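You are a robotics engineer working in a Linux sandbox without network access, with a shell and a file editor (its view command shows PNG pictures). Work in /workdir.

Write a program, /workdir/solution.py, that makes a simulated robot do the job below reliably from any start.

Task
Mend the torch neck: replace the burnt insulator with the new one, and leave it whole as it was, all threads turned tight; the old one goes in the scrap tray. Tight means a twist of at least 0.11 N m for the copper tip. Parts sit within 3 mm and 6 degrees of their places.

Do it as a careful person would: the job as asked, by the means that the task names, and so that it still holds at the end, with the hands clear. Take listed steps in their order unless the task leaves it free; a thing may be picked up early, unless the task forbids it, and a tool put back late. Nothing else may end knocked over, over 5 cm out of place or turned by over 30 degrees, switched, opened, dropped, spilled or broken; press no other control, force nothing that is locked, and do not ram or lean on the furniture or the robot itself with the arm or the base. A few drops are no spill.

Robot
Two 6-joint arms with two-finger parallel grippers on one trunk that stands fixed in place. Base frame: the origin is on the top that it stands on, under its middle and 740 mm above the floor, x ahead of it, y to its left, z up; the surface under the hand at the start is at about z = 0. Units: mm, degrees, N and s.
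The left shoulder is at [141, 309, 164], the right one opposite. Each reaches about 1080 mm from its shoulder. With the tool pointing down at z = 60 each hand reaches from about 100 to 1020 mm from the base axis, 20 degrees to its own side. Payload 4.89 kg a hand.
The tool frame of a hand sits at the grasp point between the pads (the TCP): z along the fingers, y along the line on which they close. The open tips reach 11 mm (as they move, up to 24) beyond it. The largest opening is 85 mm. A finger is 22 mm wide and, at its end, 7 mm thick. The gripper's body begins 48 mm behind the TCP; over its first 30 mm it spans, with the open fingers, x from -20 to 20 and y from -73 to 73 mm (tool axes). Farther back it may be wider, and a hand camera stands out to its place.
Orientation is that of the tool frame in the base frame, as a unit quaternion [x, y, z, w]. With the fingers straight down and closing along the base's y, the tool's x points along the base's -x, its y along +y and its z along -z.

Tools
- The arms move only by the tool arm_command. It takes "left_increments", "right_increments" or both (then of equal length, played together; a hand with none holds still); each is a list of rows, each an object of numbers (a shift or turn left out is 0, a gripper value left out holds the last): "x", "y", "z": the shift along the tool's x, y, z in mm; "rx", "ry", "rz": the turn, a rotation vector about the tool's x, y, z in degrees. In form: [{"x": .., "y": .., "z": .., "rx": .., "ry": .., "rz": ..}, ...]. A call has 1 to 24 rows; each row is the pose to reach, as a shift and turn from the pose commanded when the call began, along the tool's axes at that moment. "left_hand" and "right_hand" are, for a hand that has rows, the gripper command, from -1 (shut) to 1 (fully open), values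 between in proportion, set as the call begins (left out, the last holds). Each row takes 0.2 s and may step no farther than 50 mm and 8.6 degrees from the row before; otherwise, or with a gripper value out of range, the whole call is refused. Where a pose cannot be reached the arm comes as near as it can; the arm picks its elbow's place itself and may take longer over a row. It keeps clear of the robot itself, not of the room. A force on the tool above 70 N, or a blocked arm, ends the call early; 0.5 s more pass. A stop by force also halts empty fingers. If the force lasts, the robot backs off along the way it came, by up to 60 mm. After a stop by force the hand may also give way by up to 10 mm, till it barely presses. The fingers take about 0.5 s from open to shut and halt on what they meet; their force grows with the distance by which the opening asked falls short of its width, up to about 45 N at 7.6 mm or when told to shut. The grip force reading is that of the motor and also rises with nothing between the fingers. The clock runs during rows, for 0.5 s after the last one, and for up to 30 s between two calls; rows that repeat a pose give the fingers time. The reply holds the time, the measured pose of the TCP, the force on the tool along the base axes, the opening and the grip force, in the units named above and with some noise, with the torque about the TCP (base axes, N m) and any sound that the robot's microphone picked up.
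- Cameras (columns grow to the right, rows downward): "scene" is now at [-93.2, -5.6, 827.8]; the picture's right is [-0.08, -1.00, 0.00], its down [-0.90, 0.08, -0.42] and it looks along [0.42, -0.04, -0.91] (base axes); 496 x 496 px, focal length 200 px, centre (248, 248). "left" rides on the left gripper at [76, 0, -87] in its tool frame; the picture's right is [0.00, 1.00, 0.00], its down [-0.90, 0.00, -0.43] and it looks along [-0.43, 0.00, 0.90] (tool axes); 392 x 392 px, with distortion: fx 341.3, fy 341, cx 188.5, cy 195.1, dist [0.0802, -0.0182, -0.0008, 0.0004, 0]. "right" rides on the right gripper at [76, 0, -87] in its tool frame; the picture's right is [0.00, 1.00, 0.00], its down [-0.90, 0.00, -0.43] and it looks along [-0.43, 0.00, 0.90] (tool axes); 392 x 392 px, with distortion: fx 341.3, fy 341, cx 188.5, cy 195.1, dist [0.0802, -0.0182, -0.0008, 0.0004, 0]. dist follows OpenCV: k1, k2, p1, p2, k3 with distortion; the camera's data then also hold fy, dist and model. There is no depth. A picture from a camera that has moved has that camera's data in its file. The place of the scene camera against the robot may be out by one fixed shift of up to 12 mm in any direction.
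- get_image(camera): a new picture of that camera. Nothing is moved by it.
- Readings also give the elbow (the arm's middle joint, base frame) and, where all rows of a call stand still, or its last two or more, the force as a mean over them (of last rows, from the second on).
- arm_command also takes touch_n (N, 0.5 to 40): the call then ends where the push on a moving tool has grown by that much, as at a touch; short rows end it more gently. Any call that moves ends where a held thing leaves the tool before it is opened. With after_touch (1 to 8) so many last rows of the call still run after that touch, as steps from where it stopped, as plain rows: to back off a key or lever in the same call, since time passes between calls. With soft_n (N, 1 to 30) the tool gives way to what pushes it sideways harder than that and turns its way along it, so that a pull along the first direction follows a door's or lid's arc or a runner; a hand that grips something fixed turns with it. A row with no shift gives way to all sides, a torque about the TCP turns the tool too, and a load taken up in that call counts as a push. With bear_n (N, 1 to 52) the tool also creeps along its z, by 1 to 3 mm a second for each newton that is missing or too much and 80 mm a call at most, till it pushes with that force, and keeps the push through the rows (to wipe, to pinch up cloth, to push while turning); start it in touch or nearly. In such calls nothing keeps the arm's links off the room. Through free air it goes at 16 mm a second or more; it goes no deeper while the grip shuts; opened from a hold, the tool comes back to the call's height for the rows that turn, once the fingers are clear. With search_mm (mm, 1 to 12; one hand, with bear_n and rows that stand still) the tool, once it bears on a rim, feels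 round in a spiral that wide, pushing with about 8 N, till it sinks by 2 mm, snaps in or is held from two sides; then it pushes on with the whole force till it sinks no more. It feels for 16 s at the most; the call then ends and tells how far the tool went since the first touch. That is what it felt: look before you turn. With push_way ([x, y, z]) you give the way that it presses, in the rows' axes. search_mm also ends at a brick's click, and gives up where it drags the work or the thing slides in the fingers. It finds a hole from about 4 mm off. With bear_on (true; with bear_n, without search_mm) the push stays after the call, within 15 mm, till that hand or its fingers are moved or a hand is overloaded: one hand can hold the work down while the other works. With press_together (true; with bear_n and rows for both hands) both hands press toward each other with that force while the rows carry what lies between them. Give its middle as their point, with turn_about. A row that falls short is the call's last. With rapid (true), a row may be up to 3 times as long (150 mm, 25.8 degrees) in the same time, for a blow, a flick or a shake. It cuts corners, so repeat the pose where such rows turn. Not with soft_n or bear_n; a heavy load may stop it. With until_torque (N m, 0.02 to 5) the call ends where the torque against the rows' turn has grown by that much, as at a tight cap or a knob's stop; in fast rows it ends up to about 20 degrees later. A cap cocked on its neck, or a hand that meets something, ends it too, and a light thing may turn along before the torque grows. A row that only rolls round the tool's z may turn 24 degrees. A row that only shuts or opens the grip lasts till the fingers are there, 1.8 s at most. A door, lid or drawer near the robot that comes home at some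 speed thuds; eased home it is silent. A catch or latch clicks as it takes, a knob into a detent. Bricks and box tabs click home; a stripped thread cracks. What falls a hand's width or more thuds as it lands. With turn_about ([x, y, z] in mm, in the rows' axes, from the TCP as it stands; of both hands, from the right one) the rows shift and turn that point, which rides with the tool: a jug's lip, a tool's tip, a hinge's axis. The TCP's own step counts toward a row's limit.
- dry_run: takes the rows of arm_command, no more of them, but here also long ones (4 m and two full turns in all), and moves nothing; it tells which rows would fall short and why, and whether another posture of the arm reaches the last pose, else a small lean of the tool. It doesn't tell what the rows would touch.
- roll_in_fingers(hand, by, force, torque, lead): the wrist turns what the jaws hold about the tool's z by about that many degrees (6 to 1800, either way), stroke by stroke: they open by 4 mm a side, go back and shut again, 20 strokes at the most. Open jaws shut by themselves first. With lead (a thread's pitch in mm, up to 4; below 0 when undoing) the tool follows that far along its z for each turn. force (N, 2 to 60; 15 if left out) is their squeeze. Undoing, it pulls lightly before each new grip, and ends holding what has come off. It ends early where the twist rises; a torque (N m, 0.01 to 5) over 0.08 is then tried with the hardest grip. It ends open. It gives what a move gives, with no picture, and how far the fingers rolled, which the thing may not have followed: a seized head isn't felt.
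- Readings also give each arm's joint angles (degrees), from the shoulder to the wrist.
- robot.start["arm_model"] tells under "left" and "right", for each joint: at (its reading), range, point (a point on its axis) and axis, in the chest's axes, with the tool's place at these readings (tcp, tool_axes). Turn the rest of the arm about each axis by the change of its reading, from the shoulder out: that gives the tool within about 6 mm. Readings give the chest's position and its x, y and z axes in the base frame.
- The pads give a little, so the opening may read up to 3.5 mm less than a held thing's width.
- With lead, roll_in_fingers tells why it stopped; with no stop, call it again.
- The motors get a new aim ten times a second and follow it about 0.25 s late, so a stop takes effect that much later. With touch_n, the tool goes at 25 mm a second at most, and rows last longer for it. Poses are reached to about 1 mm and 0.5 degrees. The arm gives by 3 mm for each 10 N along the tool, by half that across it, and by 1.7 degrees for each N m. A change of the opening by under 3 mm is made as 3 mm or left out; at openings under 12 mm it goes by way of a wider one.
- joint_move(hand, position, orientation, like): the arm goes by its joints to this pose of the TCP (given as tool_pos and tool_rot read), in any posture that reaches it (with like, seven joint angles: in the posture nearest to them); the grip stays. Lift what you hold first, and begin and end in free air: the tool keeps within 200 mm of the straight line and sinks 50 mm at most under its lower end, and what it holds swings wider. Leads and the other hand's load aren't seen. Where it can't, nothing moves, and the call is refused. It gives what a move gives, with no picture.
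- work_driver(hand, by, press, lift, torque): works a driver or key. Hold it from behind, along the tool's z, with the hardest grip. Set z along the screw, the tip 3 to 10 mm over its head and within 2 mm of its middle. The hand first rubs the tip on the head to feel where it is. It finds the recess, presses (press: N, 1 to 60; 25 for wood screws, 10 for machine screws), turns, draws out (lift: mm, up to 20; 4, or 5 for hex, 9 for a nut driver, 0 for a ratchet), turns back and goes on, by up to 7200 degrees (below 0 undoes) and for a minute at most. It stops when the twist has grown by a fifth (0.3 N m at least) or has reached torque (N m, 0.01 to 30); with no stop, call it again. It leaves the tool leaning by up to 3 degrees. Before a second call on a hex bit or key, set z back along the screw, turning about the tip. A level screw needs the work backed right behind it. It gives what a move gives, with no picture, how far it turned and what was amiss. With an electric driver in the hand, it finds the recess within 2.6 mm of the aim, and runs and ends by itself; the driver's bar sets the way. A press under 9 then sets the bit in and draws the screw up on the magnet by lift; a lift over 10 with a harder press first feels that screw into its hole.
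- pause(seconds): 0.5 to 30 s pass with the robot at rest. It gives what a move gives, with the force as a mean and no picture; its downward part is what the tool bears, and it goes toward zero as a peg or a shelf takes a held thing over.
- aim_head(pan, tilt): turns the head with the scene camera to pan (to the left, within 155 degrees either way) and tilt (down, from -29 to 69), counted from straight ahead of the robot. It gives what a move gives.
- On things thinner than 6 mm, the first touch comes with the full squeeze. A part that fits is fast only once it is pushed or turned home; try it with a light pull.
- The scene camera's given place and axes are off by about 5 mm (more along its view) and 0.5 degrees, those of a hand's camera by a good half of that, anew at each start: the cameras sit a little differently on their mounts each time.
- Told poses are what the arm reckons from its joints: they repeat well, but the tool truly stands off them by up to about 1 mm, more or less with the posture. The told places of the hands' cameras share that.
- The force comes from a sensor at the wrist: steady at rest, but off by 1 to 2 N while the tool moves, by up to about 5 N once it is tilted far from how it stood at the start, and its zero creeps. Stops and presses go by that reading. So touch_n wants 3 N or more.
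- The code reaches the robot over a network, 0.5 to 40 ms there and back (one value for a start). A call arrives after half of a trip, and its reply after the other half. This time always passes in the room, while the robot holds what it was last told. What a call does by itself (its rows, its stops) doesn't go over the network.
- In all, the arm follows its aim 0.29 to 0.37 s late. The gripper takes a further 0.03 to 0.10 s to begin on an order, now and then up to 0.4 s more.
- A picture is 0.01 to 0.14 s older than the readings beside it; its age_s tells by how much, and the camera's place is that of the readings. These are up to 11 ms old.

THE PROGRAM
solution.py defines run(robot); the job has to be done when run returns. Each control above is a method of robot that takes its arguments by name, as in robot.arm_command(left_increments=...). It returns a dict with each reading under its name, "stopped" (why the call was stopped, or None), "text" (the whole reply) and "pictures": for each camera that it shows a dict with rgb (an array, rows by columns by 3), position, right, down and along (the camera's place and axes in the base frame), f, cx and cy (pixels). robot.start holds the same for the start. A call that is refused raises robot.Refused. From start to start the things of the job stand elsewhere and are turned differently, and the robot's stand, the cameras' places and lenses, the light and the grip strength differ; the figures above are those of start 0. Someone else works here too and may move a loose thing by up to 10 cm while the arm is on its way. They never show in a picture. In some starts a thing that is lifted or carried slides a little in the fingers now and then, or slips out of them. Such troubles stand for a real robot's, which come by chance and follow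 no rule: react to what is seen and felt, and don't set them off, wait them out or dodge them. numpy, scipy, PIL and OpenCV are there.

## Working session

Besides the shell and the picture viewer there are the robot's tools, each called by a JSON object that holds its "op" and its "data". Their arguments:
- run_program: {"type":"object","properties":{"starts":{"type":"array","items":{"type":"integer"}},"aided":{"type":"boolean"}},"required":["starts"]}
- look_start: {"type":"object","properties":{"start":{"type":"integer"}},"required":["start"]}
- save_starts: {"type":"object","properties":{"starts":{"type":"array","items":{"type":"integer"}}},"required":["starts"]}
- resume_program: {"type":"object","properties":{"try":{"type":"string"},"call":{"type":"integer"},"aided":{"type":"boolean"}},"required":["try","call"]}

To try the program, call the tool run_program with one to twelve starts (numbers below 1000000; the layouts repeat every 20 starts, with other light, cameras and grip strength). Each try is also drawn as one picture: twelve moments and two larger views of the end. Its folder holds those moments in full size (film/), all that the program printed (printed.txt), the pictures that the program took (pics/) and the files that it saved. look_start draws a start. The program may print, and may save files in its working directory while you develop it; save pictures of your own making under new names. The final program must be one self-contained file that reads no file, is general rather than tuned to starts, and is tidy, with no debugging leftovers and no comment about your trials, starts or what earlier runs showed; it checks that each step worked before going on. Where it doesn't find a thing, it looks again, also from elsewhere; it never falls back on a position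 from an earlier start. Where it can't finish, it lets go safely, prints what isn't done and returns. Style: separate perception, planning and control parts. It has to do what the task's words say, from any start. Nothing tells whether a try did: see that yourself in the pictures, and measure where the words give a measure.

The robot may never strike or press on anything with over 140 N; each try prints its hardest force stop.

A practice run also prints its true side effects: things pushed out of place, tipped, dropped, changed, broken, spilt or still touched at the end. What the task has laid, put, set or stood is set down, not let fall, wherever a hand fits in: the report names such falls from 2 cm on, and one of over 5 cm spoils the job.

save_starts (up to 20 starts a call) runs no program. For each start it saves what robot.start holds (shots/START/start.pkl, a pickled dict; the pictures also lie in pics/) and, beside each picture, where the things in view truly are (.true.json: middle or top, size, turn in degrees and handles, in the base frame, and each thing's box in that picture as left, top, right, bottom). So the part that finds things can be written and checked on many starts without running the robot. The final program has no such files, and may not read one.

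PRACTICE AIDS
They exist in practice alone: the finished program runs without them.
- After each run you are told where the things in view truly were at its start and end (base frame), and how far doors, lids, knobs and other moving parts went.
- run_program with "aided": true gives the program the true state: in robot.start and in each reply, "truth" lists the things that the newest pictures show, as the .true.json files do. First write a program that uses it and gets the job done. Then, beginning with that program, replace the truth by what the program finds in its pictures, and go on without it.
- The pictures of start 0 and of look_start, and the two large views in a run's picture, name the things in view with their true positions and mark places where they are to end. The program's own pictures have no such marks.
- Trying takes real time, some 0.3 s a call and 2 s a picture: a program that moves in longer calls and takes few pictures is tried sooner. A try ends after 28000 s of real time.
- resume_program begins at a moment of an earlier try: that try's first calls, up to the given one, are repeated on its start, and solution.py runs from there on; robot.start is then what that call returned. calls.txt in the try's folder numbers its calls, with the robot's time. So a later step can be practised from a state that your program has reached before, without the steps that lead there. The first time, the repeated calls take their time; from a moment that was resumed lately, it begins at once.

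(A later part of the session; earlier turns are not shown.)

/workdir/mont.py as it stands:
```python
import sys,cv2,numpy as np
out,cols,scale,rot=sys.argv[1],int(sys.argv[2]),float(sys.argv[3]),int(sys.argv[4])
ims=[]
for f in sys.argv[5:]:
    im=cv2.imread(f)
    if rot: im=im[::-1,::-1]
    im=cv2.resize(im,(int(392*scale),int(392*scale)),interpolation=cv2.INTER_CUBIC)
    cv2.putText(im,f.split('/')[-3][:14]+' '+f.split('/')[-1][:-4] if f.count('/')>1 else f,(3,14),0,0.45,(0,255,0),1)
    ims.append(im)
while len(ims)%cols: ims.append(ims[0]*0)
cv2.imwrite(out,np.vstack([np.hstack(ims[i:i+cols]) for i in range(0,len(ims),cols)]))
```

```bash
cd /workdir; cat > aided1.py <<'EOF'
import numpy as np, cv2, pickle, time
from scipy.spatial.transform import Rotation as Rot
np.set_printoptions(precision=2, suppress=True)
def down(yaw=0.):
    return Rot.from_euler('z',yaw,degrees=True)*Rot.from_quat([0,1,0,0])
LOG=[]
class Lost(Exception): pass
class Hand:
    def __init__(s,robot,side):
        s.r=robot; s.side=side; s.last=robot.start; s.aim=(s.pos,s.rot); s.yaw=0.
    @property
    def pos(s): return np.array(s.last[s.side+'_tool_pos'])
    @property
    def rot(s): return Rot.from_quat(s.last[s.side+'_tool_rot'])
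    @property
    def force(s): return np.array(s.last[s.side+'_force'])
    @property
    def gap(s): return s.last[s.side+'_finger_gap']
    def send(s,rows,gap=None,**kw):
        rows=np.array(rows,float)
        a={s.side+'_increments':[dict(zip(('x','y','z','rx','ry','rz'),map(float,r))) for r in rows]}
        if gap is not None: a[s.side+'_hand']=float(np.clip(gap/42.5-1,-1,1))
        s.last=s.r.arm_command(**a,**kw)
        ex=[l for l in s.last['text'].split('\n') if not l.startswith(('left','right','chest','head','time')) and 'changed by as much' not in l]
        if ex: print('      !!',s.last['time'],ex)
        if s.last['stopped'] or 'bear_n' in kw or 'soft_n' in kw: s.aim=(s.pos,s.rot)
        else:
            p,R=s.aim; s.aim=(p+R.apply(rows[-1,:3]),R*Rot.from_rotvec(rows[-1,3:],degrees=True))
        return s.last
    def path(s,pts,yaw=None,gap=None,step=45.,hold=0,first=0,**kw):
        p0,R0=s.aim; yaw=s.yaw if yaw is None else yaw
        dy=yaw-s.yaw
        fix=((R0*Rot.from_rotvec([0,0,-dy],degrees=True)).inv()*down(yaw)).as_rotvec(degrees=True)
        P=[]; a=p0
        L=sum(np.linalg.norm(np.array(b,float)-np.array(a_,float)) for a_,b in zip([p0]+list(pts[:-1]),pts))
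        if abs(dy)>1:
            step=min(step,max(L,1e-3)/np.ceil(abs(dy)/(22 if L<3 else 8))*1.0001)
        for b in pts:
            b=np.array(b,float); n=int(max(1,np.ceil(np.linalg.norm(b-a)/step)))
            P+=[a+(b-a)*(i+1)/n for i in range(n)]; a=b
        if L<1e-2: P=[a]*int(max(1,np.ceil(abs(dy)/22)))
        n=len(P); poses=[(p0,R0)]*first
        for i,p in enumerate(P):
            f=(i+1)/n
            poses.append((p,R0*Rot.from_rotvec([0,0,-dy*f],degrees=True)*Rot.from_rotvec(fix*f,degrees=True)))
        poses+=[poses[-1]]*hold
        for k in range(0,len(poses),24):
            pa,Ra=s.aim
            rows=[np.r_[Ra.inv().apply(p-pa),(Ra.inv()*R).as_rotvec(degrees=True)] for p,R in poses[k:k+24]]
            r=s.send(rows,gap if k==0 else None,**kw)
            if r['stopped']: break
        s.yaw=yaw
        return r
    def go(s,p,**kw): return s.path([p],**kw)
    def exact(s,p,pre=(),**kw):
        p=np.array(p,float); s.path(list(pre)+[p],hold=2,**kw); e0=p-s.pos
        for _ in range(2):
            e=p-s.pos
            if np.abs(e[:2]).max()<0.25: break
            s.go(s.aim[0]+e*[1,1,0],hold=1)
        print('      exact',e0,p-s.pos,'aim',s.aim[0]-p)
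    def grip(s,gap): return s.send([np.zeros(6)],gap)
    def say(s,tag):
        r=s.last;k=s.side
        print(tag,r['time'],s.pos,'F',s.force,'Tz',r[k+'_wrist_torque'][2],'gap',s.gap,'j6',r[k+'_joint angles'][-1],(r['stopped'] or '')[:60])
    def look(s,tag,name=None):
        g=s.r.get_image(camera=s.side); T={t['name']:t for t in g.get('truth',[])}
        LOG.append(dict(tag=tag,pic=g['pictures'][s.side],pos=s.pos,rot=s.rot.as_quat(),gap=s.gap,truth=T,time=s.last['time']))
        if name in T:
            t=T[name]; print('   look',tag,name,'rel',np.array(t['centre'])-s.pos,'tilt',t['tilt'],'yaw',t['yaw'],'gap',s.gap,'t',s.last['time'])
        elif name: print('   look',tag,name,'NOT SEEN','gap',s.gap)
        return T
def job(robot):
    H=Hand(robot,'right'); L=Hand(robot,'left')
    L.path([[L.pos[0],L.pos[1],max(400,L.pos[2])],[330,680,420]]); H.last=L.last
    g=robot.get_image(camera='scene'); LOG.append(dict(tag='scene',pic=g['pictures']['scene'],truth={t['name']:t for t in g['truth']}))
    T={t['name']:t for t in robot.start['truth']}
    c=np.array(T['copper nozzle']['centre'][:2]); at=lambda xy,z:np.r_[xy,z]
    H.go(at(c+[-40,-60],380),gap=85); T.update(H.look('over'))
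    H.go(at(c,290),yaw=90); T.update(H.look('cal90'))
    H.go(at(c,190),hold=1); T.update(H.look('cal90'))
    H.go(at(c,190),yaw=180,hold=1); T.update(H.look('cal180'))
    H.go(at(c,190),yaw=-90,hold=1); T.update(H.look('cal-90'))
    H.go(at(c,190),yaw=0,hold=1); T.update(H.look('cal0'))
    tray=np.array(T['neck scrap']['top'][:2]); ins=np.array(T['new insulator']['centre'][:2]) if 'new insulator' in T else np.array([0,0])
    rack=c+[93.2,191]
    spots=[]
    for d in [(-20,115),(-110,20),(-105,120),(-110,-80),(0,-115),(30,110),(-50,200),(20,200)]:
        p=c+d
        if p[0]>130 and np.linalg.norm(p-tray)>135 and np.linalg.norm(p-ins)>75 and all(np.linalg.norm(p-q)>75 for q in spots): spots.append(p)
    print('spots',spots,'ins',ins,'tray',tray)
    def check(name,w):
        if abs(H.gap-w)>2.5:
            H.say('LOST '+name); H.go(at(H.pos[:2],230),gap=85); T=H.look('lost',name); print(T.get(name)); raise Lost()
    def carry(name,w,xy,z,zc,pre=()):
        H.path(list(pre)+[at(H.pos[:2],zc)]); H.look('lifted',name); check(name,w)
        H.exact(at(xy,z),pre=[at(xy,zc)]); T=H.look('hover',name); check(name,w); return T
    def down_to(z,f=4):
        H.go(at(H.aim[0][:2],z),touch_n=f,step=5); H.say('touch')
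    def pick(name,w,xy,z,zc):
        H.path([at(H.pos[:2],zc),at(xy,zc),at(xy,z+60)],gap=w+20,hold=1); T=H.look('approach',name)
        if name in T: 
            q=np.array(T[name]['centre'][:2])
            if np.linalg.norm(q-xy)>1: print('MOVED',name,xy,q); xy=q; H.go(at(xy,z+60))
        H.exact(at(xy,z)); T=H.look('pregrip',name)
        if name in T and np.linalg.norm(np.array(T[name]['centre'][:2])-xy)>1.5:
            print('MOVED late',name,xy,T[name]['centre']); return pick(name,w,np.array(T[name]['centre'][:2]),z,zc)
        H.grip(0); H.say('grip'); H.look('grip',name)
    # nozzle
    H.exact(at(c,118),gap=48); H.grip(0); H.say('grip'); H.look('grip','copper nozzle')
    H.go(at(c,145),step=6); H.say('pulled')
    carry('copper nozzle',28,spots[0],55,205); down_to(30); H.grip(48)
    # tip
    H.path([at(spots[0],205),at(c,205)],gap=26); H.look('stack','copper tip')
    j6=H.last['right_joint angles'][-1]; y0=H.yaw+j6-150
    H.go(H.aim[0],yaw=y0); H.exact(at(c,134)); z=134
    for k in range(9):
        H.path([at(H.aim[0][:2],z+1.04)],yaw=y0+300,gap=0,first=1); z+=1.04; H.say('undo')
        H.go(at(H.aim[0][:2],z+1.5),hold=2); H.say(' pull')
        if k>=4: H.look('pull','copper tip')
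        if H.force[2]>-1.5: break
        H.go(at(H.aim[0][:2],z)); H.path([H.aim[0]],yaw=y0,gap=24,first=1)
    H.look('grip','copper tip'); H.go(at(H.aim[0][:2],165)); H.go(H.aim[0],yaw=0)
    carry('copper tip',15,rack,60,165); down_to(30)
    if H.pos[2]>45: H.send([np.zeros(6)]*2,bear_n=6,search_mm=4); H.say('search')
    zr=H.pos[2]; rack=H.pos[:2]; H.grip(30); H.look('racked','copper tip')
    # rings
    pick('gas diffuser',19,c,116,160); carry('gas diffuser',19,spots[1],35,150); down_to(15); H.grip(38)
    pick('burnt insulator',22,c,100,150); T=carry('burnt insulator',22,tray,70,150)
    if np.linalg.norm(np.array(T['neck scrap']['top'][:2])-tray)>2:
        print('MOVED tray',T['neck scrap']); tray=np.array(T['neck scrap']['top'][:2]); H.go(at(tray,70))
    H.go(at(tray,40)); down_to(15); H.grip(38)
    for name,w,xy,zs in (('new insulator',22,ins,100),('gas diffuser',19,spots[1],116)):
        pick(name,w,xy,26,150); carry(name,w,c,142,150); down_to(zs-6)
        if H.pos[2]>zs+6:
            H.look('stuck',name); H.send([np.zeros(6)]*2,bear_n=6,search_mm=4); H.say('search')
        H.grip(38); H.look('on',name)
    pick('copper tip',15,rack,zr,165); carry('copper tip',15,c,150,165); down_to(130); H.look('in','copper tip')
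    z=H.pos[2]-0.8; H.go(at(H.aim[0][:2],z),yaw=y0+300); H.say('back')
    for k in range(8):
        H.path([at(H.aim[0][:2],z-1.04)],yaw=y0,gap=0,first=1); H.say('screw'); z-=1.04
        if k==0:
            H.go(at(H.aim[0][:2],z+2.3),hold=2); H.say(' pull'); z+=0.8
        T=H.look('screw','copper tip'); z=max(z,134)
        H.path([at(H.aim[0][:2],z)],yaw=y0+300 if k<7 else 0,gap=24,first=1)
    pick('copper nozzle',28,spots[0],44,205); carry('copper nozzle',28,c,195,205)
    H.go(at(H.aim[0][:2],108),touch_n=22,step=5); H.say('pushed'); H.grip(50); H.go(at(c,200)); H.look('end','copper nozzle')
def run(robot):
    t0=time.time()
    try: job(robot)
    except Lost: pass
    finally:
        pickle.dump(LOG,open('log.pkl','wb')); print('real',time.time()-t0)
EOF
cp aided1.py solution.py
```

```text
(no output)
```

{"op": "run_program", "data": {"starts": [6,5], "aided": true}}

```text
start 6: the program ran to its end; ended at 127 s after 80 calls; force stops 0; side effects: none; picture: runs/012_start6/film.png
truly, at the start (base frame, mm): new insulator middle [207.0, -16.0, 8.0], turned -5.0 degrees; copper nozzle middle [305.0, 95.0, 109.0], turned -90.0 degrees; neck scrap top [381.0, -56.0, 4.0], turned 37.0 degrees; leaflet middle [528.0, 324.0, 133.0], turned -82.0 degrees; ball valve lever middle [526.0, -349.0, 48.0], turned to 0.0 degrees (shut 90.0, open 0.0); scrap tray middle [381.0, -56.0, 14.0], turned 37.0 degrees; ball valve middle [520.0, -335.0, 22.0], turned -65.0 degrees
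truly, at the end (base frame, mm): new insulator middle [207.0, -16.0, 8.0], turned -5.0 degrees; copper nozzle middle [308.0, 95.0, 126.0], turned -76.0 degrees; burnt insulator middle [305.0, 95.0, 82.0], turned -90.0 degrees; neck scrap top [381.0, -56.0, 4.0], turned 37.0 degrees; scrap tray middle [381.0, -56.0, 14.0], turned 37.0 degrees; leaflet middle [528.0, 324.0, 133.0], turned -82.0 degrees
truly, parts that move: ball valve lever turns from 90 (shut) to 0 (open) degrees: 0 at the start, 0 to 0 on the way, 0 at the end
90.0 gap 28.1 t 21.6
      !! 23.2 ['heard: pop']
pulled 23.2 [305.2  95.2 147.6] F [ 0.1  0.7 -1.3] Tz -0.01 gap 28.1 j6 51.1 
   look lifted copper nozzle rel [ 0.2  0.3 -9.1] tilt 0 yaw -90.0 gap 28.1 t 24.2
      exact [-0.1  0.1 -0.1] [-0.1  0.1 -0.1] aim [0. 0. 0.]
   look hover copper nozzle rel [-0.1  0.1 -9.1] tilt 0 yaw -90.0 gap 28.1 t 26.7
touch 28.1 [284.4 209.9  44. ] F [-0.3  0.3  0.8] Tz 0.01 gap 28.1 j6 58.8 stopped in row 5 (right hand): the force on the tool changed
   look stack copper tip rel [ -0.1   0.9 -83.4] tilt 0 yaw -90.0 gap 28.1 t 31.2
      exact [-0.7 -0.4 -1.3] [-0.3  0.3 -0.8] aim [-1.1 -0.1  0. ]
undo 40.2 [305.3  95.  134.9] F [3.9 1.5 0.1] Tz -0.05 gap 28.1 j6 -149.6 
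 pull 41.5 [305.3  95.  135.2] F [ 3.6  1.7 -3.9] Tz 0.01 gap 28.1 j6 -149.8 
undo 49.8 [305.5  94.9 135.8] F [ 2.7  0.2 -0.9] Tz -0.04 gap 26.7 j6 -150.1 
 pull 51.0 [305.4  94.8 136.3] F [ 3.5  0.8 -3.6] Tz -0.01 gap 26.7 j6 -150.2 
undo 59.6 [305.2  94.8 136.9] F [ 2.6  0.2 -0.4] Tz -0.04 gap 27.1 j6 -150.0 
 pull 60.8 [305.2  94.8 137.4] F [ 3.5  0.4 -4.3] Tz 0.0 gap 27.1 j6 -150.2 
undo 69.1 [305.4  95.  138. ] F [ 3.   0.6 -2.7] Tz -0.04 gap 26.7 j6 -150.3 
 pull 70.4 [305.3  94.9 138.5] F [ 3.7  0.9 -4.2] Tz -0.01 gap 26.7 j6 -150.4 
undo 78.7 [305.2  94.8 139.1] F [ 3.4  0.5 -1. ] Tz -0.03 gap 27.1 j6 -150.0 
 pull 79.9 [305.2  94.7 139.6] F [ 3.4  0.8 -3.9] Tz 0.01 gap 27.1 j6 -150.1 
   look pull copper tip NOT SEEN gap 27.1
undo 88.3 [305.2  95.  139.9] F [ 3.6  0.3 -0.5] Tz -0.04 gap 27.1 j6 -150.1 
 pull 89.5 [305.2  94.9 140.2] F [ 4.5  0.8 -4. ] Tz 0.0 gap 27.1 j6 -150.3 
   look pull copper tip NOT SEEN gap 27.1
undo 97.6 [305.8  95.2 141.2] F [ 4.9  0.2 -1.1] Tz -0.05 gap 27.1 j6 -149.9 
 pull 98.9 [305.7  95.2 141.2] F [ 5.6  0.3 -3.5] Tz -0.02 gap 27.1 j6 -150.1 
   look pull copper tip NOT SEEN gap 27.1
undo 107.0 [305.7  95.  142.4] F [ 4.4  0.2 -0.6] Tz -0.04 gap 27.1 j6 -149.8 
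 pull 108.2 [305.7  95.1 142.4] F [ 4.1  0.6 -3.3] Tz -0.03 gap 27.1 j6 -149.9 
   look pull copper tip NOT SEEN gap 27.1
undo 116.6 [305.3  94.9 143.4] F [ 3.7  1.9 -1.7] Tz -0.06 gap 27.1 j6 -149.7 
 pull 117.8 [305.1  94.9 143.4] F [ 2.6  0.7 -3. ] Tz -0.04 gap 27.1 j6 -150.0 
   look pull copper tip NOT SEEN gap 27.1
   look grip copper tip NOT SEEN gap 27.1
   look lifted copper tip NOT SEEN gap 27.1
LOST copper tip 125.7 [304.   94.6 164.8] F [-0.1  0.1 -1.2] Tz 0.0 gap 27.1 j6 51.1 
   look lost copper tip NOT SEEN gap 85.1
None
real 198.96644139289856

start 5: the program ran to its end; ended at 44 s after 40 calls; force stops 0; side effects: none; picture: runs/012_start5/film.png
truly, at the start (base frame, mm): new insulator middle [230.0, 75.0, 8.0], turned -44.0 degrees; copper nozzle middle [305.0, 145.0, 109.0], turned -90.0 degrees; neck scrap top [360.0, -103.0, 4.0], turned -103.0 degrees; leaflet middle [569.0, 406.0, 133.0], turned -106.0 degrees; scrap tray middle [360.0, -103.0, 14.0], turned -103.0 degrees; ball valve lever middle [526.0, -298.0, 48.0], turned to 0.0 degrees (shut 90.0, open 0.0); ball valve middle [520.0, -285.0, 22.0], turned -65.0 degrees
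truly, at the end (base frame, mm): new insulator middle [230.0, 75.0, 8.0], turned -44.0 degrees; copper tip middle [305.0, 145.0, 121.0], turned -90.0 degrees; copper nozzle middle [285.0, 261.0, 35.0], turned -90.0 degrees; leaflet middle [599.0, 540.0, 133.0], turned -94.0 degrees
truly, parts that move: ball valve lever turns from 90 (shut) to 0 (open) degrees: 0 at the start, 0 to 0 on the way, 0 at the end
spots [array([285., 260.]), array([195., 165.]), array([200., 265.]), array([305.,  30.]), array([255., 345.])] ins [230.  75.] tray [ 360. -103.]
      exact [-0.1  0.1 -0.4] [-0.1  0.1 -0.4] aim [0. 0. 0.]
grip 19.1 [305.1 144.4 117.9] F [-0.5 -1.9  0.1] Tz 0.02 gap 28.0 j6 53.9 
   look grip copper nozzle rel [-0.1  0.6 -8.9] tilt 0 yaw -90.0 gap 28.0 t 19.1
      !! 20.8 ['heard: pop']
pulled 20.8 [305.4 144.9 146.5] F [-0.2  0.  -1.3] Tz 0.01 gap 28.0 j6 53.9 
   look lifted copper nozzle rel [-0.1  0.4 -9.1] tilt 0 yaw -90.0 gap 28.0 t 21.9
      exact [   0.5   -0.2 -116.2] [   0.1    0.1 -115.9] aim [ 0.5 -0.2  0. ]
   look hover copper nozzle rel [ 0.1  0.1 -8.9] tilt 0 yaw -90.0 gap 28.0 t 24.5
touch 25.4 [284.9 260.  169.8] F [ 0.2 -0.1 -0.7] Tz 0.01 gap 28.0 j6 60.8 
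      !! 26.5 ['heard: thud']
   look stack copper tip rel [  20.1 -114.8  -85.4] tilt 0 yaw -90.0 gap 26.0 t 27.4
      exact [  20.2 -114.5  -37. ] [-226.5  -36.1  -38.3] aim [ -75.1 -247.2    0. ]
undo 35.8 [530.6 181.8 171.8] F [ 0.2 -0.7  0.6] Tz -0.06 gap 0.0 j6 -175.4 
 pull 37.1 [530.6 181.6 173.6] F [ 0.  -0.9  0.1] Tz -0.03 gap 0.0 j6 -175.3 
   look grip copper tip NOT SEEN gap 0.0
   look lifted copper tip NOT SEEN gap 0.0
LOST copper tip 42.4 [604.5 270.  201.7] F [-0.5  0.4  0.8] Tz 0.03 gap 0.0 j6 36.5 
   look lost copper tip NOT SEEN gap 84.8
None
real 45.890347719192505
```

```bash
cd /workdir; ls runs; cat runs/012_start6/printed.txt | cut -c1-200
```

```text
002_start1
003_start6
004_start6
005_start6
006_start6
007_start6
008_start6
009_start6
010_start6
011_start6
012_start5
012_start6
spots [array([285., 210.]), array([195., 115.]), array([200., 215.]), array([255., 295.])] ins [207. -16.] tray [381. -56.]
      exact [ 0.   0.8 -0.3] [ 0.2 -0.5  0.1] aim [0.2 0.3 0. ]
grip 21.6 [304.8  95.1 118.2] F [-0.5 -1.4  1.1] Tz 0.01 gap 28.1 j6 51.1 
   look grip copper nozzle rel [ 0.2 -0.1 -9.2] tilt 0 yaw -90.0 gap 28.1 t 21.6
      !! 23.2 ['heard: pop']
pulled 23.2 [305.2  95.2 147.6] F [ 0.1  0.7 -1.3] Tz -0.01 gap 28.1 j6 51.1 
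   look lifted copper nozzle rel [ 0.2  0.3 -9.1] tilt 0 yaw -90.0 gap 28.1 t 24.2
      exact [-0.1  0.1 -0.1] [-0.1  0.1 -0.1] aim [0. 0. 0.]
   look hover copper nozzle rel [-0.1  0.1 -9.1] tilt 0 yaw -90.0 gap 28.1 t 26.7
touch 28.1 [284.4 209.9  44. ] F [-0.3  0.3  0.8] Tz 0.01 gap 28.1 j6 58.8 stopped in row 5 (right hand): the force on the tool changed
   look stack copper tip rel [ -0.1   0.9 -83.4] tilt 0 yaw -90.0 gap 28.1 t 31.2
      exact [-0.7 -0.4 -1.3] [-0.3  0.3 -0.8] aim [-1.1 -0.1  0. ]
undo 40.2 [305.3  95.  134.9] F [3.9 1.5 0.1] Tz -0.05 gap 28.1 j6 -149.6 
 pull 41.5 [305.3  95.  135.2] F [ 3.6  1.7 -3.9] Tz 0.01 gap 28.1 j6 -149.8 
undo 49.8 [305.5  94.9 135.8] F [ 2.7  0.2 -0.9] Tz -0.04 gap 26.7 j6 -150.1 
 pull 51.0 [305.4  94.8 136.3] F [ 3.5  0.8 -3.6] Tz -0.01 gap 26.7 j6 -150.2 
undo 59.6 [305.2  94.8 136.9] F [ 2.6  0.2 -0.4] Tz -0.04 gap 27.1 j6 -150.0 
 pull 60.8 [305.2  94.8 137.4] F [ 3.5  0.4 -4.3] Tz 0.0 gap 27.1 j6 -150.2 
undo 69.1 [305.4  95.  138. ] F [ 3.   0.6 -2.7] Tz -0.04 gap 26.7 j6 -150.3 
 pull 70.4 [305.3  94.9 138.5] F [ 3.7  0.9 -4.2] Tz -0.01 gap 26.7 j6 -150.4 
undo 78.7 [305.2  94.8 139.1] F [ 3.4  0.5 -1. ] Tz -0.03 gap 27.1 j6 -150.0 
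 pull 79.9 [305.2  94.7 139.6] F [ 3.4  0.8 -3.9] Tz 0.01 gap 27.1 j6 -150.1 
   look pull copper tip NOT SEEN gap 27.1
undo 88.3 [305.2  95.  139.9] F [ 3.6  0.3 -0.5] Tz -0.04 gap 27.1 j6 -150.1 
 pull 89.5 [305.2  94.9 140.2] F [ 4.5  0.8 -4. ] Tz 0.0 gap 27.1 j6 -150.3 
   look pull copper tip NOT SEEN gap 27.1
undo 97.6 [305.8  95.2 141.2] F [ 4.9  0.2 -1.1] Tz -0.05 gap 27.1 j6 -149.9 
 pull 98.9 [305.7  95.2 141.2] F [ 5.6  0.3 -3.5] Tz -0.02 gap 27.1 j6 -150.1 
   look pull copper tip NOT SEEN gap 27.1
undo 107.0 [305.7  95.  142.4] F [ 4.4  0.2 -0.6] Tz -0.04 gap 27.1 j6 -149.8 
 pull 108.2 [305.7  95.1 142.4] F [ 4.1  0.6 -3.3] Tz -0.03 gap 27.1 j6 -149.9 
   look pull copper tip NOT SEEN gap 27.1
undo 116.6 [305.3  94.9 143.4] F [ 3.7  1.9 -1.7] Tz -0.06 gap 27.1 j6 -149.7 
 pull 117.8 [305.1  94.9 143.4] F [ 2.6  0.7 -3. ] Tz -0.04 gap 27.1 j6 -150.0 
   look pull copper tip NOT SEEN gap 27.1
   look grip copper tip NOT SEEN gap 27.1
   look lifted copper tip NOT SEEN gap 27.1
LOST copper tip 125.7 [304.   94.6 164.8] F [-0.1  0.1 -1.2] Tz 0.0 gap 27.1 j6 51.1 
   look lost copper tip NOT SEEN gap 85.1
None
real 198.96644139289856
```

View /workdir/runs/012_start5/film.png

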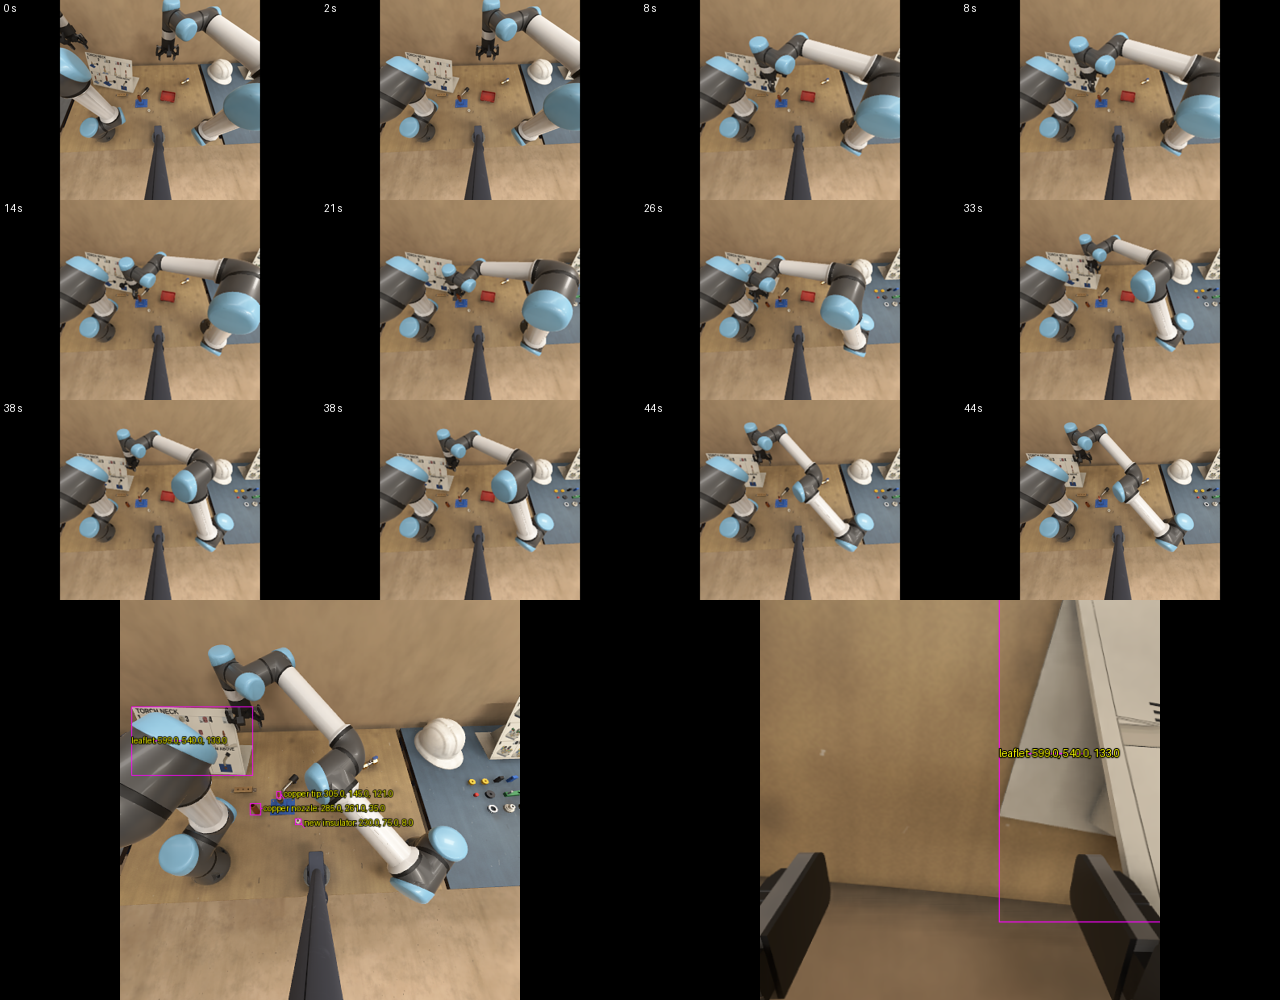

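```bash
cd /workdir; python3 -c "
import pickle
d=pickle.load(open('shots/5/start.pkl','rb'))
print(d['arm_model'])"; ls runs/012_start5; sed -n 18,24p runs/012_start5/calls.txt
```

```text
{'left': {'at': [-26.62, 5.08, 0.0, 82.47, 87.64, 90.02, -26.65], 'range': [[-170.0, 170.0], [-95.0, 112.0], [0.0, 0.0], [2.0, 164.0], [-66.0, 273.0], [-170.0, 170.0], [-175.0, 175.0]], 'point': [[60.0, 420.0, 0.0], [121.8, 296.6, 0.0], [121.8, 296.6, 0.0], [96.7, 430.6, 423.4], [446.9, 606.1, 440.2], [503.8, 492.5, 440.2], [593.3, 537.5, 340.3]], 'axis': [[0.0, 0.0, -1.0], [-0.4481, 0.894, 0.0], [0.0, 0.0, 0.0], [-0.4481, 0.894, 0.0], [0.4481, -0.894, 0.0], [0.894, 0.4481, 0.0018], [-0.0014, -0.0011, 1.0]], 'slides': [False, False, False, False, False, False, False], 'tcp': [593.5, 537.6, 198.3], 'tool_axes': [[-1.0, 0.0006, -0.0014], [0.0006, 1.0, 0.0011], [0.0014, 0.0011, -1.0]]}, 'right': {'at': [25.47, 3.23, 0.0, 85.57, 88.69, 90.05, 25.46], 'range': [[-170.0, 170.0], [-95.0, 112.0], [0.0, 0.0], [2.0, 164.0], [-66.0, 273.0], [-170.0, 170.0], [-175.0, 175.0]], 'point': [[60.0, -420.0, 0.0], [0.7, -295.4, 0.0], [0.7, -295.4, 0.0], [78.6, -403.4, 424.4], [432.4, -234.9, 432.6], [377.8, -120.2, 432.6], [468.0, -77.4, 332.4]], 'axis': [[0.0, 0.0, 1.0], [-0.43, 0.9028, 0.0], [0.0, 0.0, 0.0], [-0.43, 0.9028, 0.0], [0.43, -0.9028, 0.0], [-0.9028, -0.43, 0.0019], [-0.0013, -0.0016, -1.0]], 'slides': [False, False, False, False, False, False, False], 'tcp': [467.8, -77.6, 190.4], 'tool_axes': [[-1.0, -0.0001, 0.0013], [-0.0001, 1.0, -0.0016], [-0.0013, -0.0016, -1.0]]}}
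calls.txt
film
film.png
log.pkl
pics
printed.txt
solution.py
18 20.8 s arm_command
19 21.9 s arm_command
20 21.9 s get_image
21 23.4 s arm_command
22 24.5 s arm_command
23 24.5 s get_image
24 25.4 s arm_command
```

```bash
cd /workdir; python3 - <<'EOF'
s=open('aided1.py').read()
s=s.replace("""        s.yaw=yaw
        return r""","""        s.yaw=yaw
        if np.linalg.norm(s.pos-s.aim[0])>12: print('SHORT',s.pos,s.aim[0],r['text']); raise Lost()
        return r""")
s=s.replace("""    L.path([[L.pos[0],L.pos[1],max(400,L.pos[2])],[330,680,420]]); H.last=L.last
""","""    park(L); H.last=L.last
""")
s=s.replace("def job(robot):","""def park(L):
    b=np.array([60.,420]); d=L.pos[:2]-b; a0=np.arctan2(d[1],d[0]); a1=np.radians(100)
    pts=[np.r_[b+np.interp(f,[0,.3],[np.linalg.norm(d),460])*np.array([np.cos(a0+(a1-a0)*f),np.sin(a0+(a1-a0)*f)]),np.interp(f,[0,.2],[L.pos[2],540])] for f in np.linspace(0,1,6)[1:]]
    L.path(pts,yaw=60,step=49); print(L.last['left_joint angles'],L.pos,L.last['left_elbow'])
def job(robot):""")
s=s.replace("H.path([at(spots[0],205),at(c,205)],gap=26); H.look","H.path([at(spots[0],205),at(c,205)]); H.look")
s=s.replace("H.go(H.aim[0],yaw=y0); H.exact","H.go(H.aim[0],yaw=y0,gap=26); H.exact")
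s=s.replace("H.grip(30); H.look('racked'","H.grip(35); H.look('racked'")
s=s.replace("H.path([at(H.pos[:2],zc),at(xy,zc),at(xy,z+60)],gap=w+20,hold=1)","H.go(at(H.pos[:2],zc)); H.path([at(xy,zc),at(xy,z+60)],gap=w+20,hold=1)")
open('aided1.py','w').write(s)
t=s[:s.index('def run(robot)')]+'''
def run(robot):
    H=Hand(robot,'right'); L=Hand(robot,'left')
    park(L); H.last=L.last
    robot.aim_head(pan=80,tilt=35); robot.get_image(camera='scene')
    robot.aim_head(pan=140,tilt=35); robot.get_image(camera='scene')
    robot.aim_head(pan=0,tilt=69); robot.get_image(camera='scene')
    H.go([250,50,350])
    def dry(xy,z,yaw):
        p,R=H.aim
        rows=[]
        for q in (np.r_[xy,200],np.r_[xy,z]):
            rows.append(dict(zip(('x','y','z','rx','ry','rz'),map(float,np.r_[R.inv().apply(q-p),0,0,-yaw]))))
        return robot.dry_run(right_increments=rows)['text']
    seen=set()
    for yaw in (0,90,170):
        print('yaw',yaw)
        for x in (400,300,250,200,150,120,90):
            line=''
            for y in (340,300,260,220,150,50,0,-50,-150,-220):
                t=dry([x,y],25,yaw); ok=t.startswith('every row'); line+=' .' if ok else ' X'
                if not ok and len(seen)<4: seen.add(t)
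            print(x,line)
    print(seen)
'''
open('solution.py','w').write(t)
EOF
```

```text
(no output)
```

{"op": "run_program", "data": {"starts": [3], "aided": true}}

```text
start 3: the program ran to its end; ended at 16 s after 218 calls; force stops 0; side effects: none; picture: runs/013_start3/film.png
truly, at the start (base frame, mm): copper nozzle middle [305.0, 95.0, 109.0], turned -90.0 degrees; neck scrap top [343.0, -68.0, 4.0], turned -74.0 degrees; leaflet middle [526.0, 382.0, 133.0], turned -71.0 degrees; scrap tray middle [343.0, -68.0, 14.0], turned -74.0 degrees
truly, at the end (base frame, mm): new insulator middle [303.0, 193.0, 8.0], turned -5.0 degrees; copper tip middle [305.0, 95.0, 121.0], turned -90.0 degrees; copper nozzle middle [305.0, 95.0, 109.0], turned -90.0 degrees; neck scrap top [343.0, -68.0, 4.0], turned -74.0 degrees; scrap tray middle [343.0, -68.0, 14.0], turned -74.0 degrees
[-116.7, -0.1, 0.0, 60.7, 60.4, 90.1, -56.8] [-18.3 872.9 539.6] [66.9, 421.9, 589.0]
yaw 0
400  . . . . . . . . . .
300  . . . . . . . . . .
250  X . . . . . . . . .
200  X . . . . . . . . X
150  X X . . . . . . . X
120  X X X . . . . . . X
90  X X X . . . X . . X
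yaw 90
400  . . . . . . . . . .
300  . . . . . . . . . .
250  . . . . . . . . . .
200  X . . . . . . . . X
150  X . . . . . . . . X
120  X X . . . . . . . X
90  X X . . . . X . . X
yaw 170
400  . . . . . . . . . .
300  . . . . . . . . . .
250  . . . . . . . . . .
200  X . . . . . . . . X
150  X . . . . . . . . X
120  X X . . . . . . . X
90  X X X . . . . . . X
{'right hand would fall short: row 1, 2 (row 1: the arm would meet the other arm; short by 13.0 mm and 0.0 degrees; another posture of the arm reaches the last pose)', 'right hand would fall short: row 2 (row 2: the arm would meet the other arm; short by 163.0 mm and 0.0 degrees; another posture of the arm reaches the last pose)', 'right hand would fall short: row 1, 2 (row 1: the arm would meet the other arm; short by 14.0 mm and 0.0 degrees; no clear posture reaches the last pose from here)', "right hand would fall short: row 2 (row 2: the arm would meet the robot's body; short by 10.0 mm and 0.0 degrees; no clear posture reaches the last pose from here; it does with the tool turned by [-15.0, 0.0, 0.0] degrees about the base axes)"}
```

```bash
cd /workdir; cat runs/013_start3/printed.txt | cut -c1-1200; python3 mont.py my/a.png 3 1.6 0 $(ls runs/013_start3/pics/*_scene.png | tail -3)
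```

```text
[-116.7, -0.1, 0.0, 60.7, 60.4, 90.1, -56.8] [-18.3 872.9 539.6] [66.9, 421.9, 589.0]
yaw 0
400  . . . . . . . . . .
300  . . . . . . . . . .
250  X . . . . . . . . .
200  X . . . . . . . . X
150  X X . . . . . . . X
120  X X X . . . . . . X
90  X X X . . . X . . X
yaw 90
400  . . . . . . . . . .
300  . . . . . . . . . .
250  . . . . . . . . . .
200  X . . . . . . . . X
150  X . . . . . . . . X
120  X X . . . . . . . X
90  X X . . . . X . . X
yaw 170
400  . . . . . . . . . .
300  . . . . . . . . . .
250  . . . . . . . . . .
200  X . . . . . . . . X
150  X . . . . . . . . X
120  X X . . . . . . . X
90  X X X . . . . . . X
{'right hand would fall short: row 1, 2 (row 1: the arm would meet the other arm; short by 13.0 mm and 0.0 degrees; another posture of the arm reaches the last pose)', 'right hand would fall short: row 2 (row 2: the arm would meet the other arm; short by 163.0 mm and 0.0 degrees; another posture of the arm reaches the last pose)', 'right hand would fall short: row 1, 2 (row 1: the arm would meet the other arm; short by 14.0 mm and 0.0 degrees; no clear posture reaches the last pose from here)', "right hand would fall short: row 2 (row 2: the arm would meet the robot's body; short by 10.0 mm and 0.0 degrees; no clear posture reaches the last pose from here; it does with the tool turned by [-15.0, 0.0, 0.0] degrees about the base axes)"}
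```

View /workdir/my/a.png

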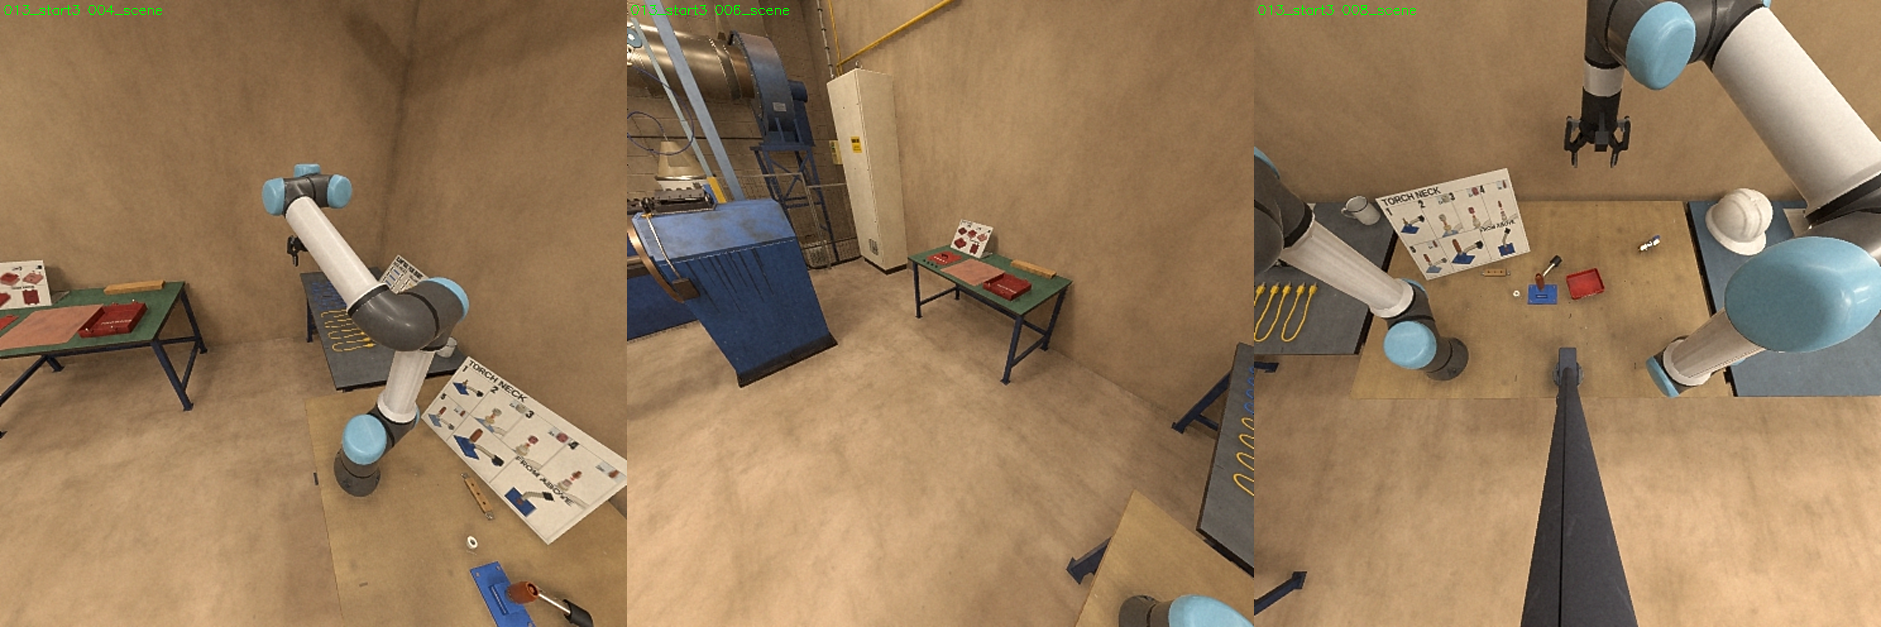

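```bash
cd /workdir; python3 - <<'EOF'
s=open('aided1.py').read()
s=s.replace("H.go(H.aim[0],yaw=0)\n    carry('copper tip'","ry=70 if c[0]<220 else 0; H.go(H.aim[0],yaw=ry)\n    carry('copper tip'")
s=s.replace("    pick('gas diffuser',19,c,116,160)","    H.go(at(rack,160)); H.go(at(c,160),yaw=0); pick('gas diffuser',19,c,116,160)")
s=s.replace("    pick('copper tip',15,rack,zr,165)","    H.go(at(c,165)); H.go(at(c,165),yaw=ry); pick('copper tip',15,rack,zr,165)")
s=s.replace("if p[0]>130 and","if p[0]>130 and np.linalg.norm(p-[60,420])>215 and")
s=s.replace("(-50,200),(20,200)]","(110,90),(120,150)]")
open('aided1.py','w').write(s)
EOF
cp aided1.py solution.py
```

```text
(no output)
```

{"op": "run_program", "data": {"starts": [6,0], "aided": true}}

```text
start 6: the program ran to its end; ended at 129 s after 92 calls; force stops 0; side effects: none; picture: runs/014_start6/film.png
truly, at the start (base frame, mm): new insulator middle [207.0, -16.0, 8.0], turned -5.0 degrees; copper nozzle middle [305.0, 95.0, 109.0], turned -90.0 degrees; neck scrap top [381.0, -56.0, 4.0], turned 37.0 degrees; leaflet middle [528.0, 324.0, 133.0], turned -82.0 degrees; ball valve lever middle [526.0, -349.0, 48.0], turned to 0.0 degrees (shut 90.0, open 0.0); scrap tray middle [381.0, -56.0, 14.0], turned 37.0 degrees; ball valve middle [520.0, -335.0, 22.0], turned -65.0 degrees
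truly, at the end (base frame, mm): new insulator middle [207.0, -16.0, 8.0], turned -5.0 degrees; gas diffuser middle [201.0, 99.0, 10.0], turned -61.0 degrees; copper nozzle middle [285.0, 210.0, 35.0], turned -90.0 degrees; burnt insulator middle [305.0, 95.0, 82.0], turned -91.0 degrees; scrap tray middle [381.0, -56.0, 14.0], turned 37.0 degrees; leaflet middle [528.0, 324.0, 133.0], turned -82.0 degrees
truly, parts that move: ball valve lever turns from 90 (shut) to 0 (open) degrees: 0 at the start, 0 to 0 on the way, 0 at the end
.5  95.  138. ] F [3.4 1.3 0.3] Tz -0.01 gap 14.9 j6 -149.8 
 pull 72.9 [305.5  95.  138. ] F [ 0.6  0.8 -2.7] Tz 0.02 gap 14.9 j6 -149.6 
undo 81.4 [305.5  94.9 139.3] F [-0.3  0.2 -0.1] Tz -0.03 gap 14.9 j6 -149.9 
 pull 82.7 [305.5  94.9 139.3] F [ 0.1  0.2 -3.4] Tz 0.02 gap 14.9 j6 -149.9 
   look pull copper tip rel [ -0.5   0.1 -13.3] tilt 0 yaw -31.0 gap 14.9 t 82.7
undo 91.2 [305.5  95.1 140.1] F [0.  0.4 0.1] Tz -0.01 gap 14.9 j6 -149.7 
 pull 92.5 [305.5  95.1 140.1] F [ 0.3  0.3 -3.3] Tz 0.03 gap 14.9 j6 -149.7 
   look pull copper tip rel [ -0.5  -0.1 -13.1] tilt 0 yaw -91.0 gap 14.9 t 92.5
undo 101.0 [305.2  95.  140.7] F [-0.2  0.2  0.2] Tz 0.01 gap 14.9 j6 -149.7 
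 pull 102.2 [305.1  94.9 142.4] F [ 0.   0.2 -0.7] Tz 0.0 gap 14.9 j6 -149.6 
   look pull copper tip rel [ -0.1   0.1 -13.4] tilt 0 yaw -151.0 gap 14.9 t 102.2
   look grip copper tip rel [ -0.1   0.1 -13.4] tilt 0 yaw -151.0 gap 14.9 t 102.2
   look lifted copper tip rel [  0.1   0.4 -12.5] tilt 0 yaw 9.0 gap 14.9 t 106.8
      exact [0.2 0.5 0.4] [ 0.3 -0.6  0.5] aim [0.3 1.  0. ]
   look hover copper tip rel [  0.1   0.4 -12.5] tilt 0 yaw 9.0 gap 14.9 t 111.5
touch 113.1 [398.3 287.   44.5] F [-0.6  0.1  1.2] Tz 0.01 gap 14.9 j6 54.9 stopped in row 6 (right hand): the force on the tool changed
   look racked copper tip rel [ 28.7  -6.  -36.4] tilt 90 yaw -178.0 gap 35.3 t 114.2
   look approach gas diffuser rel [ -1.1   1.5 -76.7] tilt 0 yaw -90.0 gap 39.3 t 119.1
      exact [-1.4  1.3  0.1] [-0.3  0.3  0. ] aim [-0.8  0.9  0. ]
   look pregrip gas diffuser rel [ -0.3   0.3 -17. ] tilt 0 yaw -90.0 gap 39.3 t 122.7
grip 123.7 [305.3  94.7 115.9] F [ 0.2 -0.2  0. ] Tz 0.0 gap 18.8 j6 50.6 
   look grip gas diffuser rel [ -0.3   0.3 -16.9] tilt 0 yaw -90.0 gap 18.8 t 123.7
   look lifted gas diffuser rel [ -0.4   0.5 -17.1] tilt 0 yaw -90.0 gap 18.8 t 124.6
      !! 126.0 ['heard: thud', 'stopped in row 5 (right hand): the held thing left the tool; the commanded pose is now the measured one']
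      exact [ -1.1   0.9 -60.5] [ -0.3  -0.2 -60. ] aim [-0.3 -0.2 60.5]
   look hover gas diffuser rel [  5.7 -16.2 -85. ] tilt 90 yaw -61.0 gap 0.0 t 128.1
LOST gas diffuser 128.1 [195.3 115.2  95. ] F [-0.4  0.   0.7] Tz 0.02 gap 0.0 j6 61.4 
   look lost gas diffuser rel [   5.8  -15.8 -219.6] tilt 90 yaw -61.0 gap 85.1 t 129.5
{'name': 'gas diffuser', 'centre': [201.0, 99.0, 10.0], 'size': [19.0, 19.0, 18.0], 'yaw': -61.0, 'tilt': 90, 'foot_top_z': [-2.0, 21.0]}
real 112.98314094543457

start 0: the program crashed; ended at 122 s after 84 calls; force stops 0; side effects: neck diffuser is still touched; picture: runs/014_start0/film.png
truly, at the start (base frame, mm): copper nozzle middle [155.0, 145.0, 109.0], turned -90.0 degrees; neck scrap top [172.0, -90.0, 4.0], turned 168.0 degrees; leaflet middle [507.0, 315.0, 133.0], turned -92.0 degrees
truly, at the end (base frame, mm): new insulator middle [251.0, 43.0, 8.0], turned -107.0 degrees; gas diffuser middle [155.0, 146.0, 99.0], turned -90.0 degrees; copper nozzle middle [265.0, 235.0, 35.0], turned -90.0 degrees; burnt insulator middle [155.0, 145.0, 82.0], turned -90.0 degrees; neck scrap top [172.0, -90.0, 4.0], turned 168.0 degrees; scrap tray middle [172.0, -90.0, 14.0], turned 168.0 degrees; leaflet middle [507.0, 315.0, 133.0], turned -92.0 degrees
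 j6 -150.2 
undo 70.6 [154.9 145.  138.4] F [ 0.2 -1.  -0.2] Tz -0.01 gap 14.8 j6 -150.1 
 pull 71.9 [154.9 145.  138.4] F [ 0.2 -0.3 -3.8] Tz 0.03 gap 14.8 j6 -150.0 
undo 80.3 [154.9 145.1 139.3] F [ 0.8  1.  -0.1] Tz -0.01 gap 14.8 j6 -150.2 
 pull 81.6 [154.9 145.1 139.3] F [ 0.9  0.1 -3.6] Tz 0.02 gap 14.8 j6 -150.1 
   look pull copper tip rel [  0.1  -0.1 -13.3] tilt 0 yaw -30.0 gap 14.8 t 81.6
undo 90.1 [154.3 144.6 139.9] F [-1.8  0.7  0.1] Tz 0.0 gap 14.8 j6 -150.3 
 pull 91.3 [154.3 144.7 139.9] F [ 0.8  0.9 -6.1] Tz 0.03 gap 14.8 j6 -150.0 
   look pull copper tip rel [  0.7   0.3 -12.9] tilt 0 yaw -89.0 gap 14.8 t 91.3
undo 99.8 [154.6 144.9 140.8] F [ 0.4 -0.1  0.4] Tz 0.0 gap 14.8 j6 -150.0 
 pull 101.0 [154.6 144.9 142.7] F [ 0.1 -0.3 -0.5] Tz 0.02 gap 14.8 j6 -149.9 
   look pull copper tip rel [  0.4   0.1 -13.7] tilt 0 yaw -149.0 gap 14.8 t 101.0
   look grip copper tip rel [  0.4   0.1 -13.7] tilt 0 yaw -149.0 gap 14.8 t 101.0
   look lifted copper tip rel [  0.1  -0.3 -13.6] tilt 0 yaw 64.0 gap 14.8 t 104.8
      exact [-0.6  0.   0.3] [ 0.2 -0.3  0.3] aim [-0.4 -0.3 -0. ]
   look hover copper tip rel [  0.   -0.3 -13.7] tilt 0 yaw 64.0 gap 14.8 t 109.5
touch 111.2 [249.2 336.2  44.1] F [ 0.3 -0.8 -1.4] Tz -0.02 gap 14.8 j6 -4.0 stopped in row 5 (right hand): the force on the tool changed
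   look racked copper tip rel [  1.7  -1.1 -19.3] tilt 0 yaw 60.0 gap 35.5 t 112.2
   look approach gas diffuser rel [  1.1   0.2 -77.1] tilt 0 yaw -90.0 gap 39.6 t 117.9
      exact [1.1 0.1 0. ] [0.2 0.3 0.1] aim [1.3 0.4 0. ]
   look pregrip gas diffuser rel [  0.2   0.3 -16.9] tilt 0 yaw -90.0 gap 39.6 t 121.4
grip 122.5 [155.2 145.6 115.8] F [-0.6 -0.8  0.6] Tz 0.02 gap 18.8 j6 67.1 
   look grip gas diffuser rel [ -0.2   0.4 -16.8] tilt 1 yaw -90.0 gap 18.8 t 122.5
real 107.21685814857483
Traceback (most recent call last):
  File "solution.py", line 155, in run
    try: job(robot)
         ~~~^^^^^^^
  File "solution.py", line 133, in job
    H.go(at(rack,160)); H.go(at(c,160),yaw=0); pick('gas diffuser',19,c,116,160); carry('gas diffuser',19,spots[1],35,150); down_to(15); H.grip(38)
                                                                                                          ~~~~~^^^
IndexError: list index out of range
```

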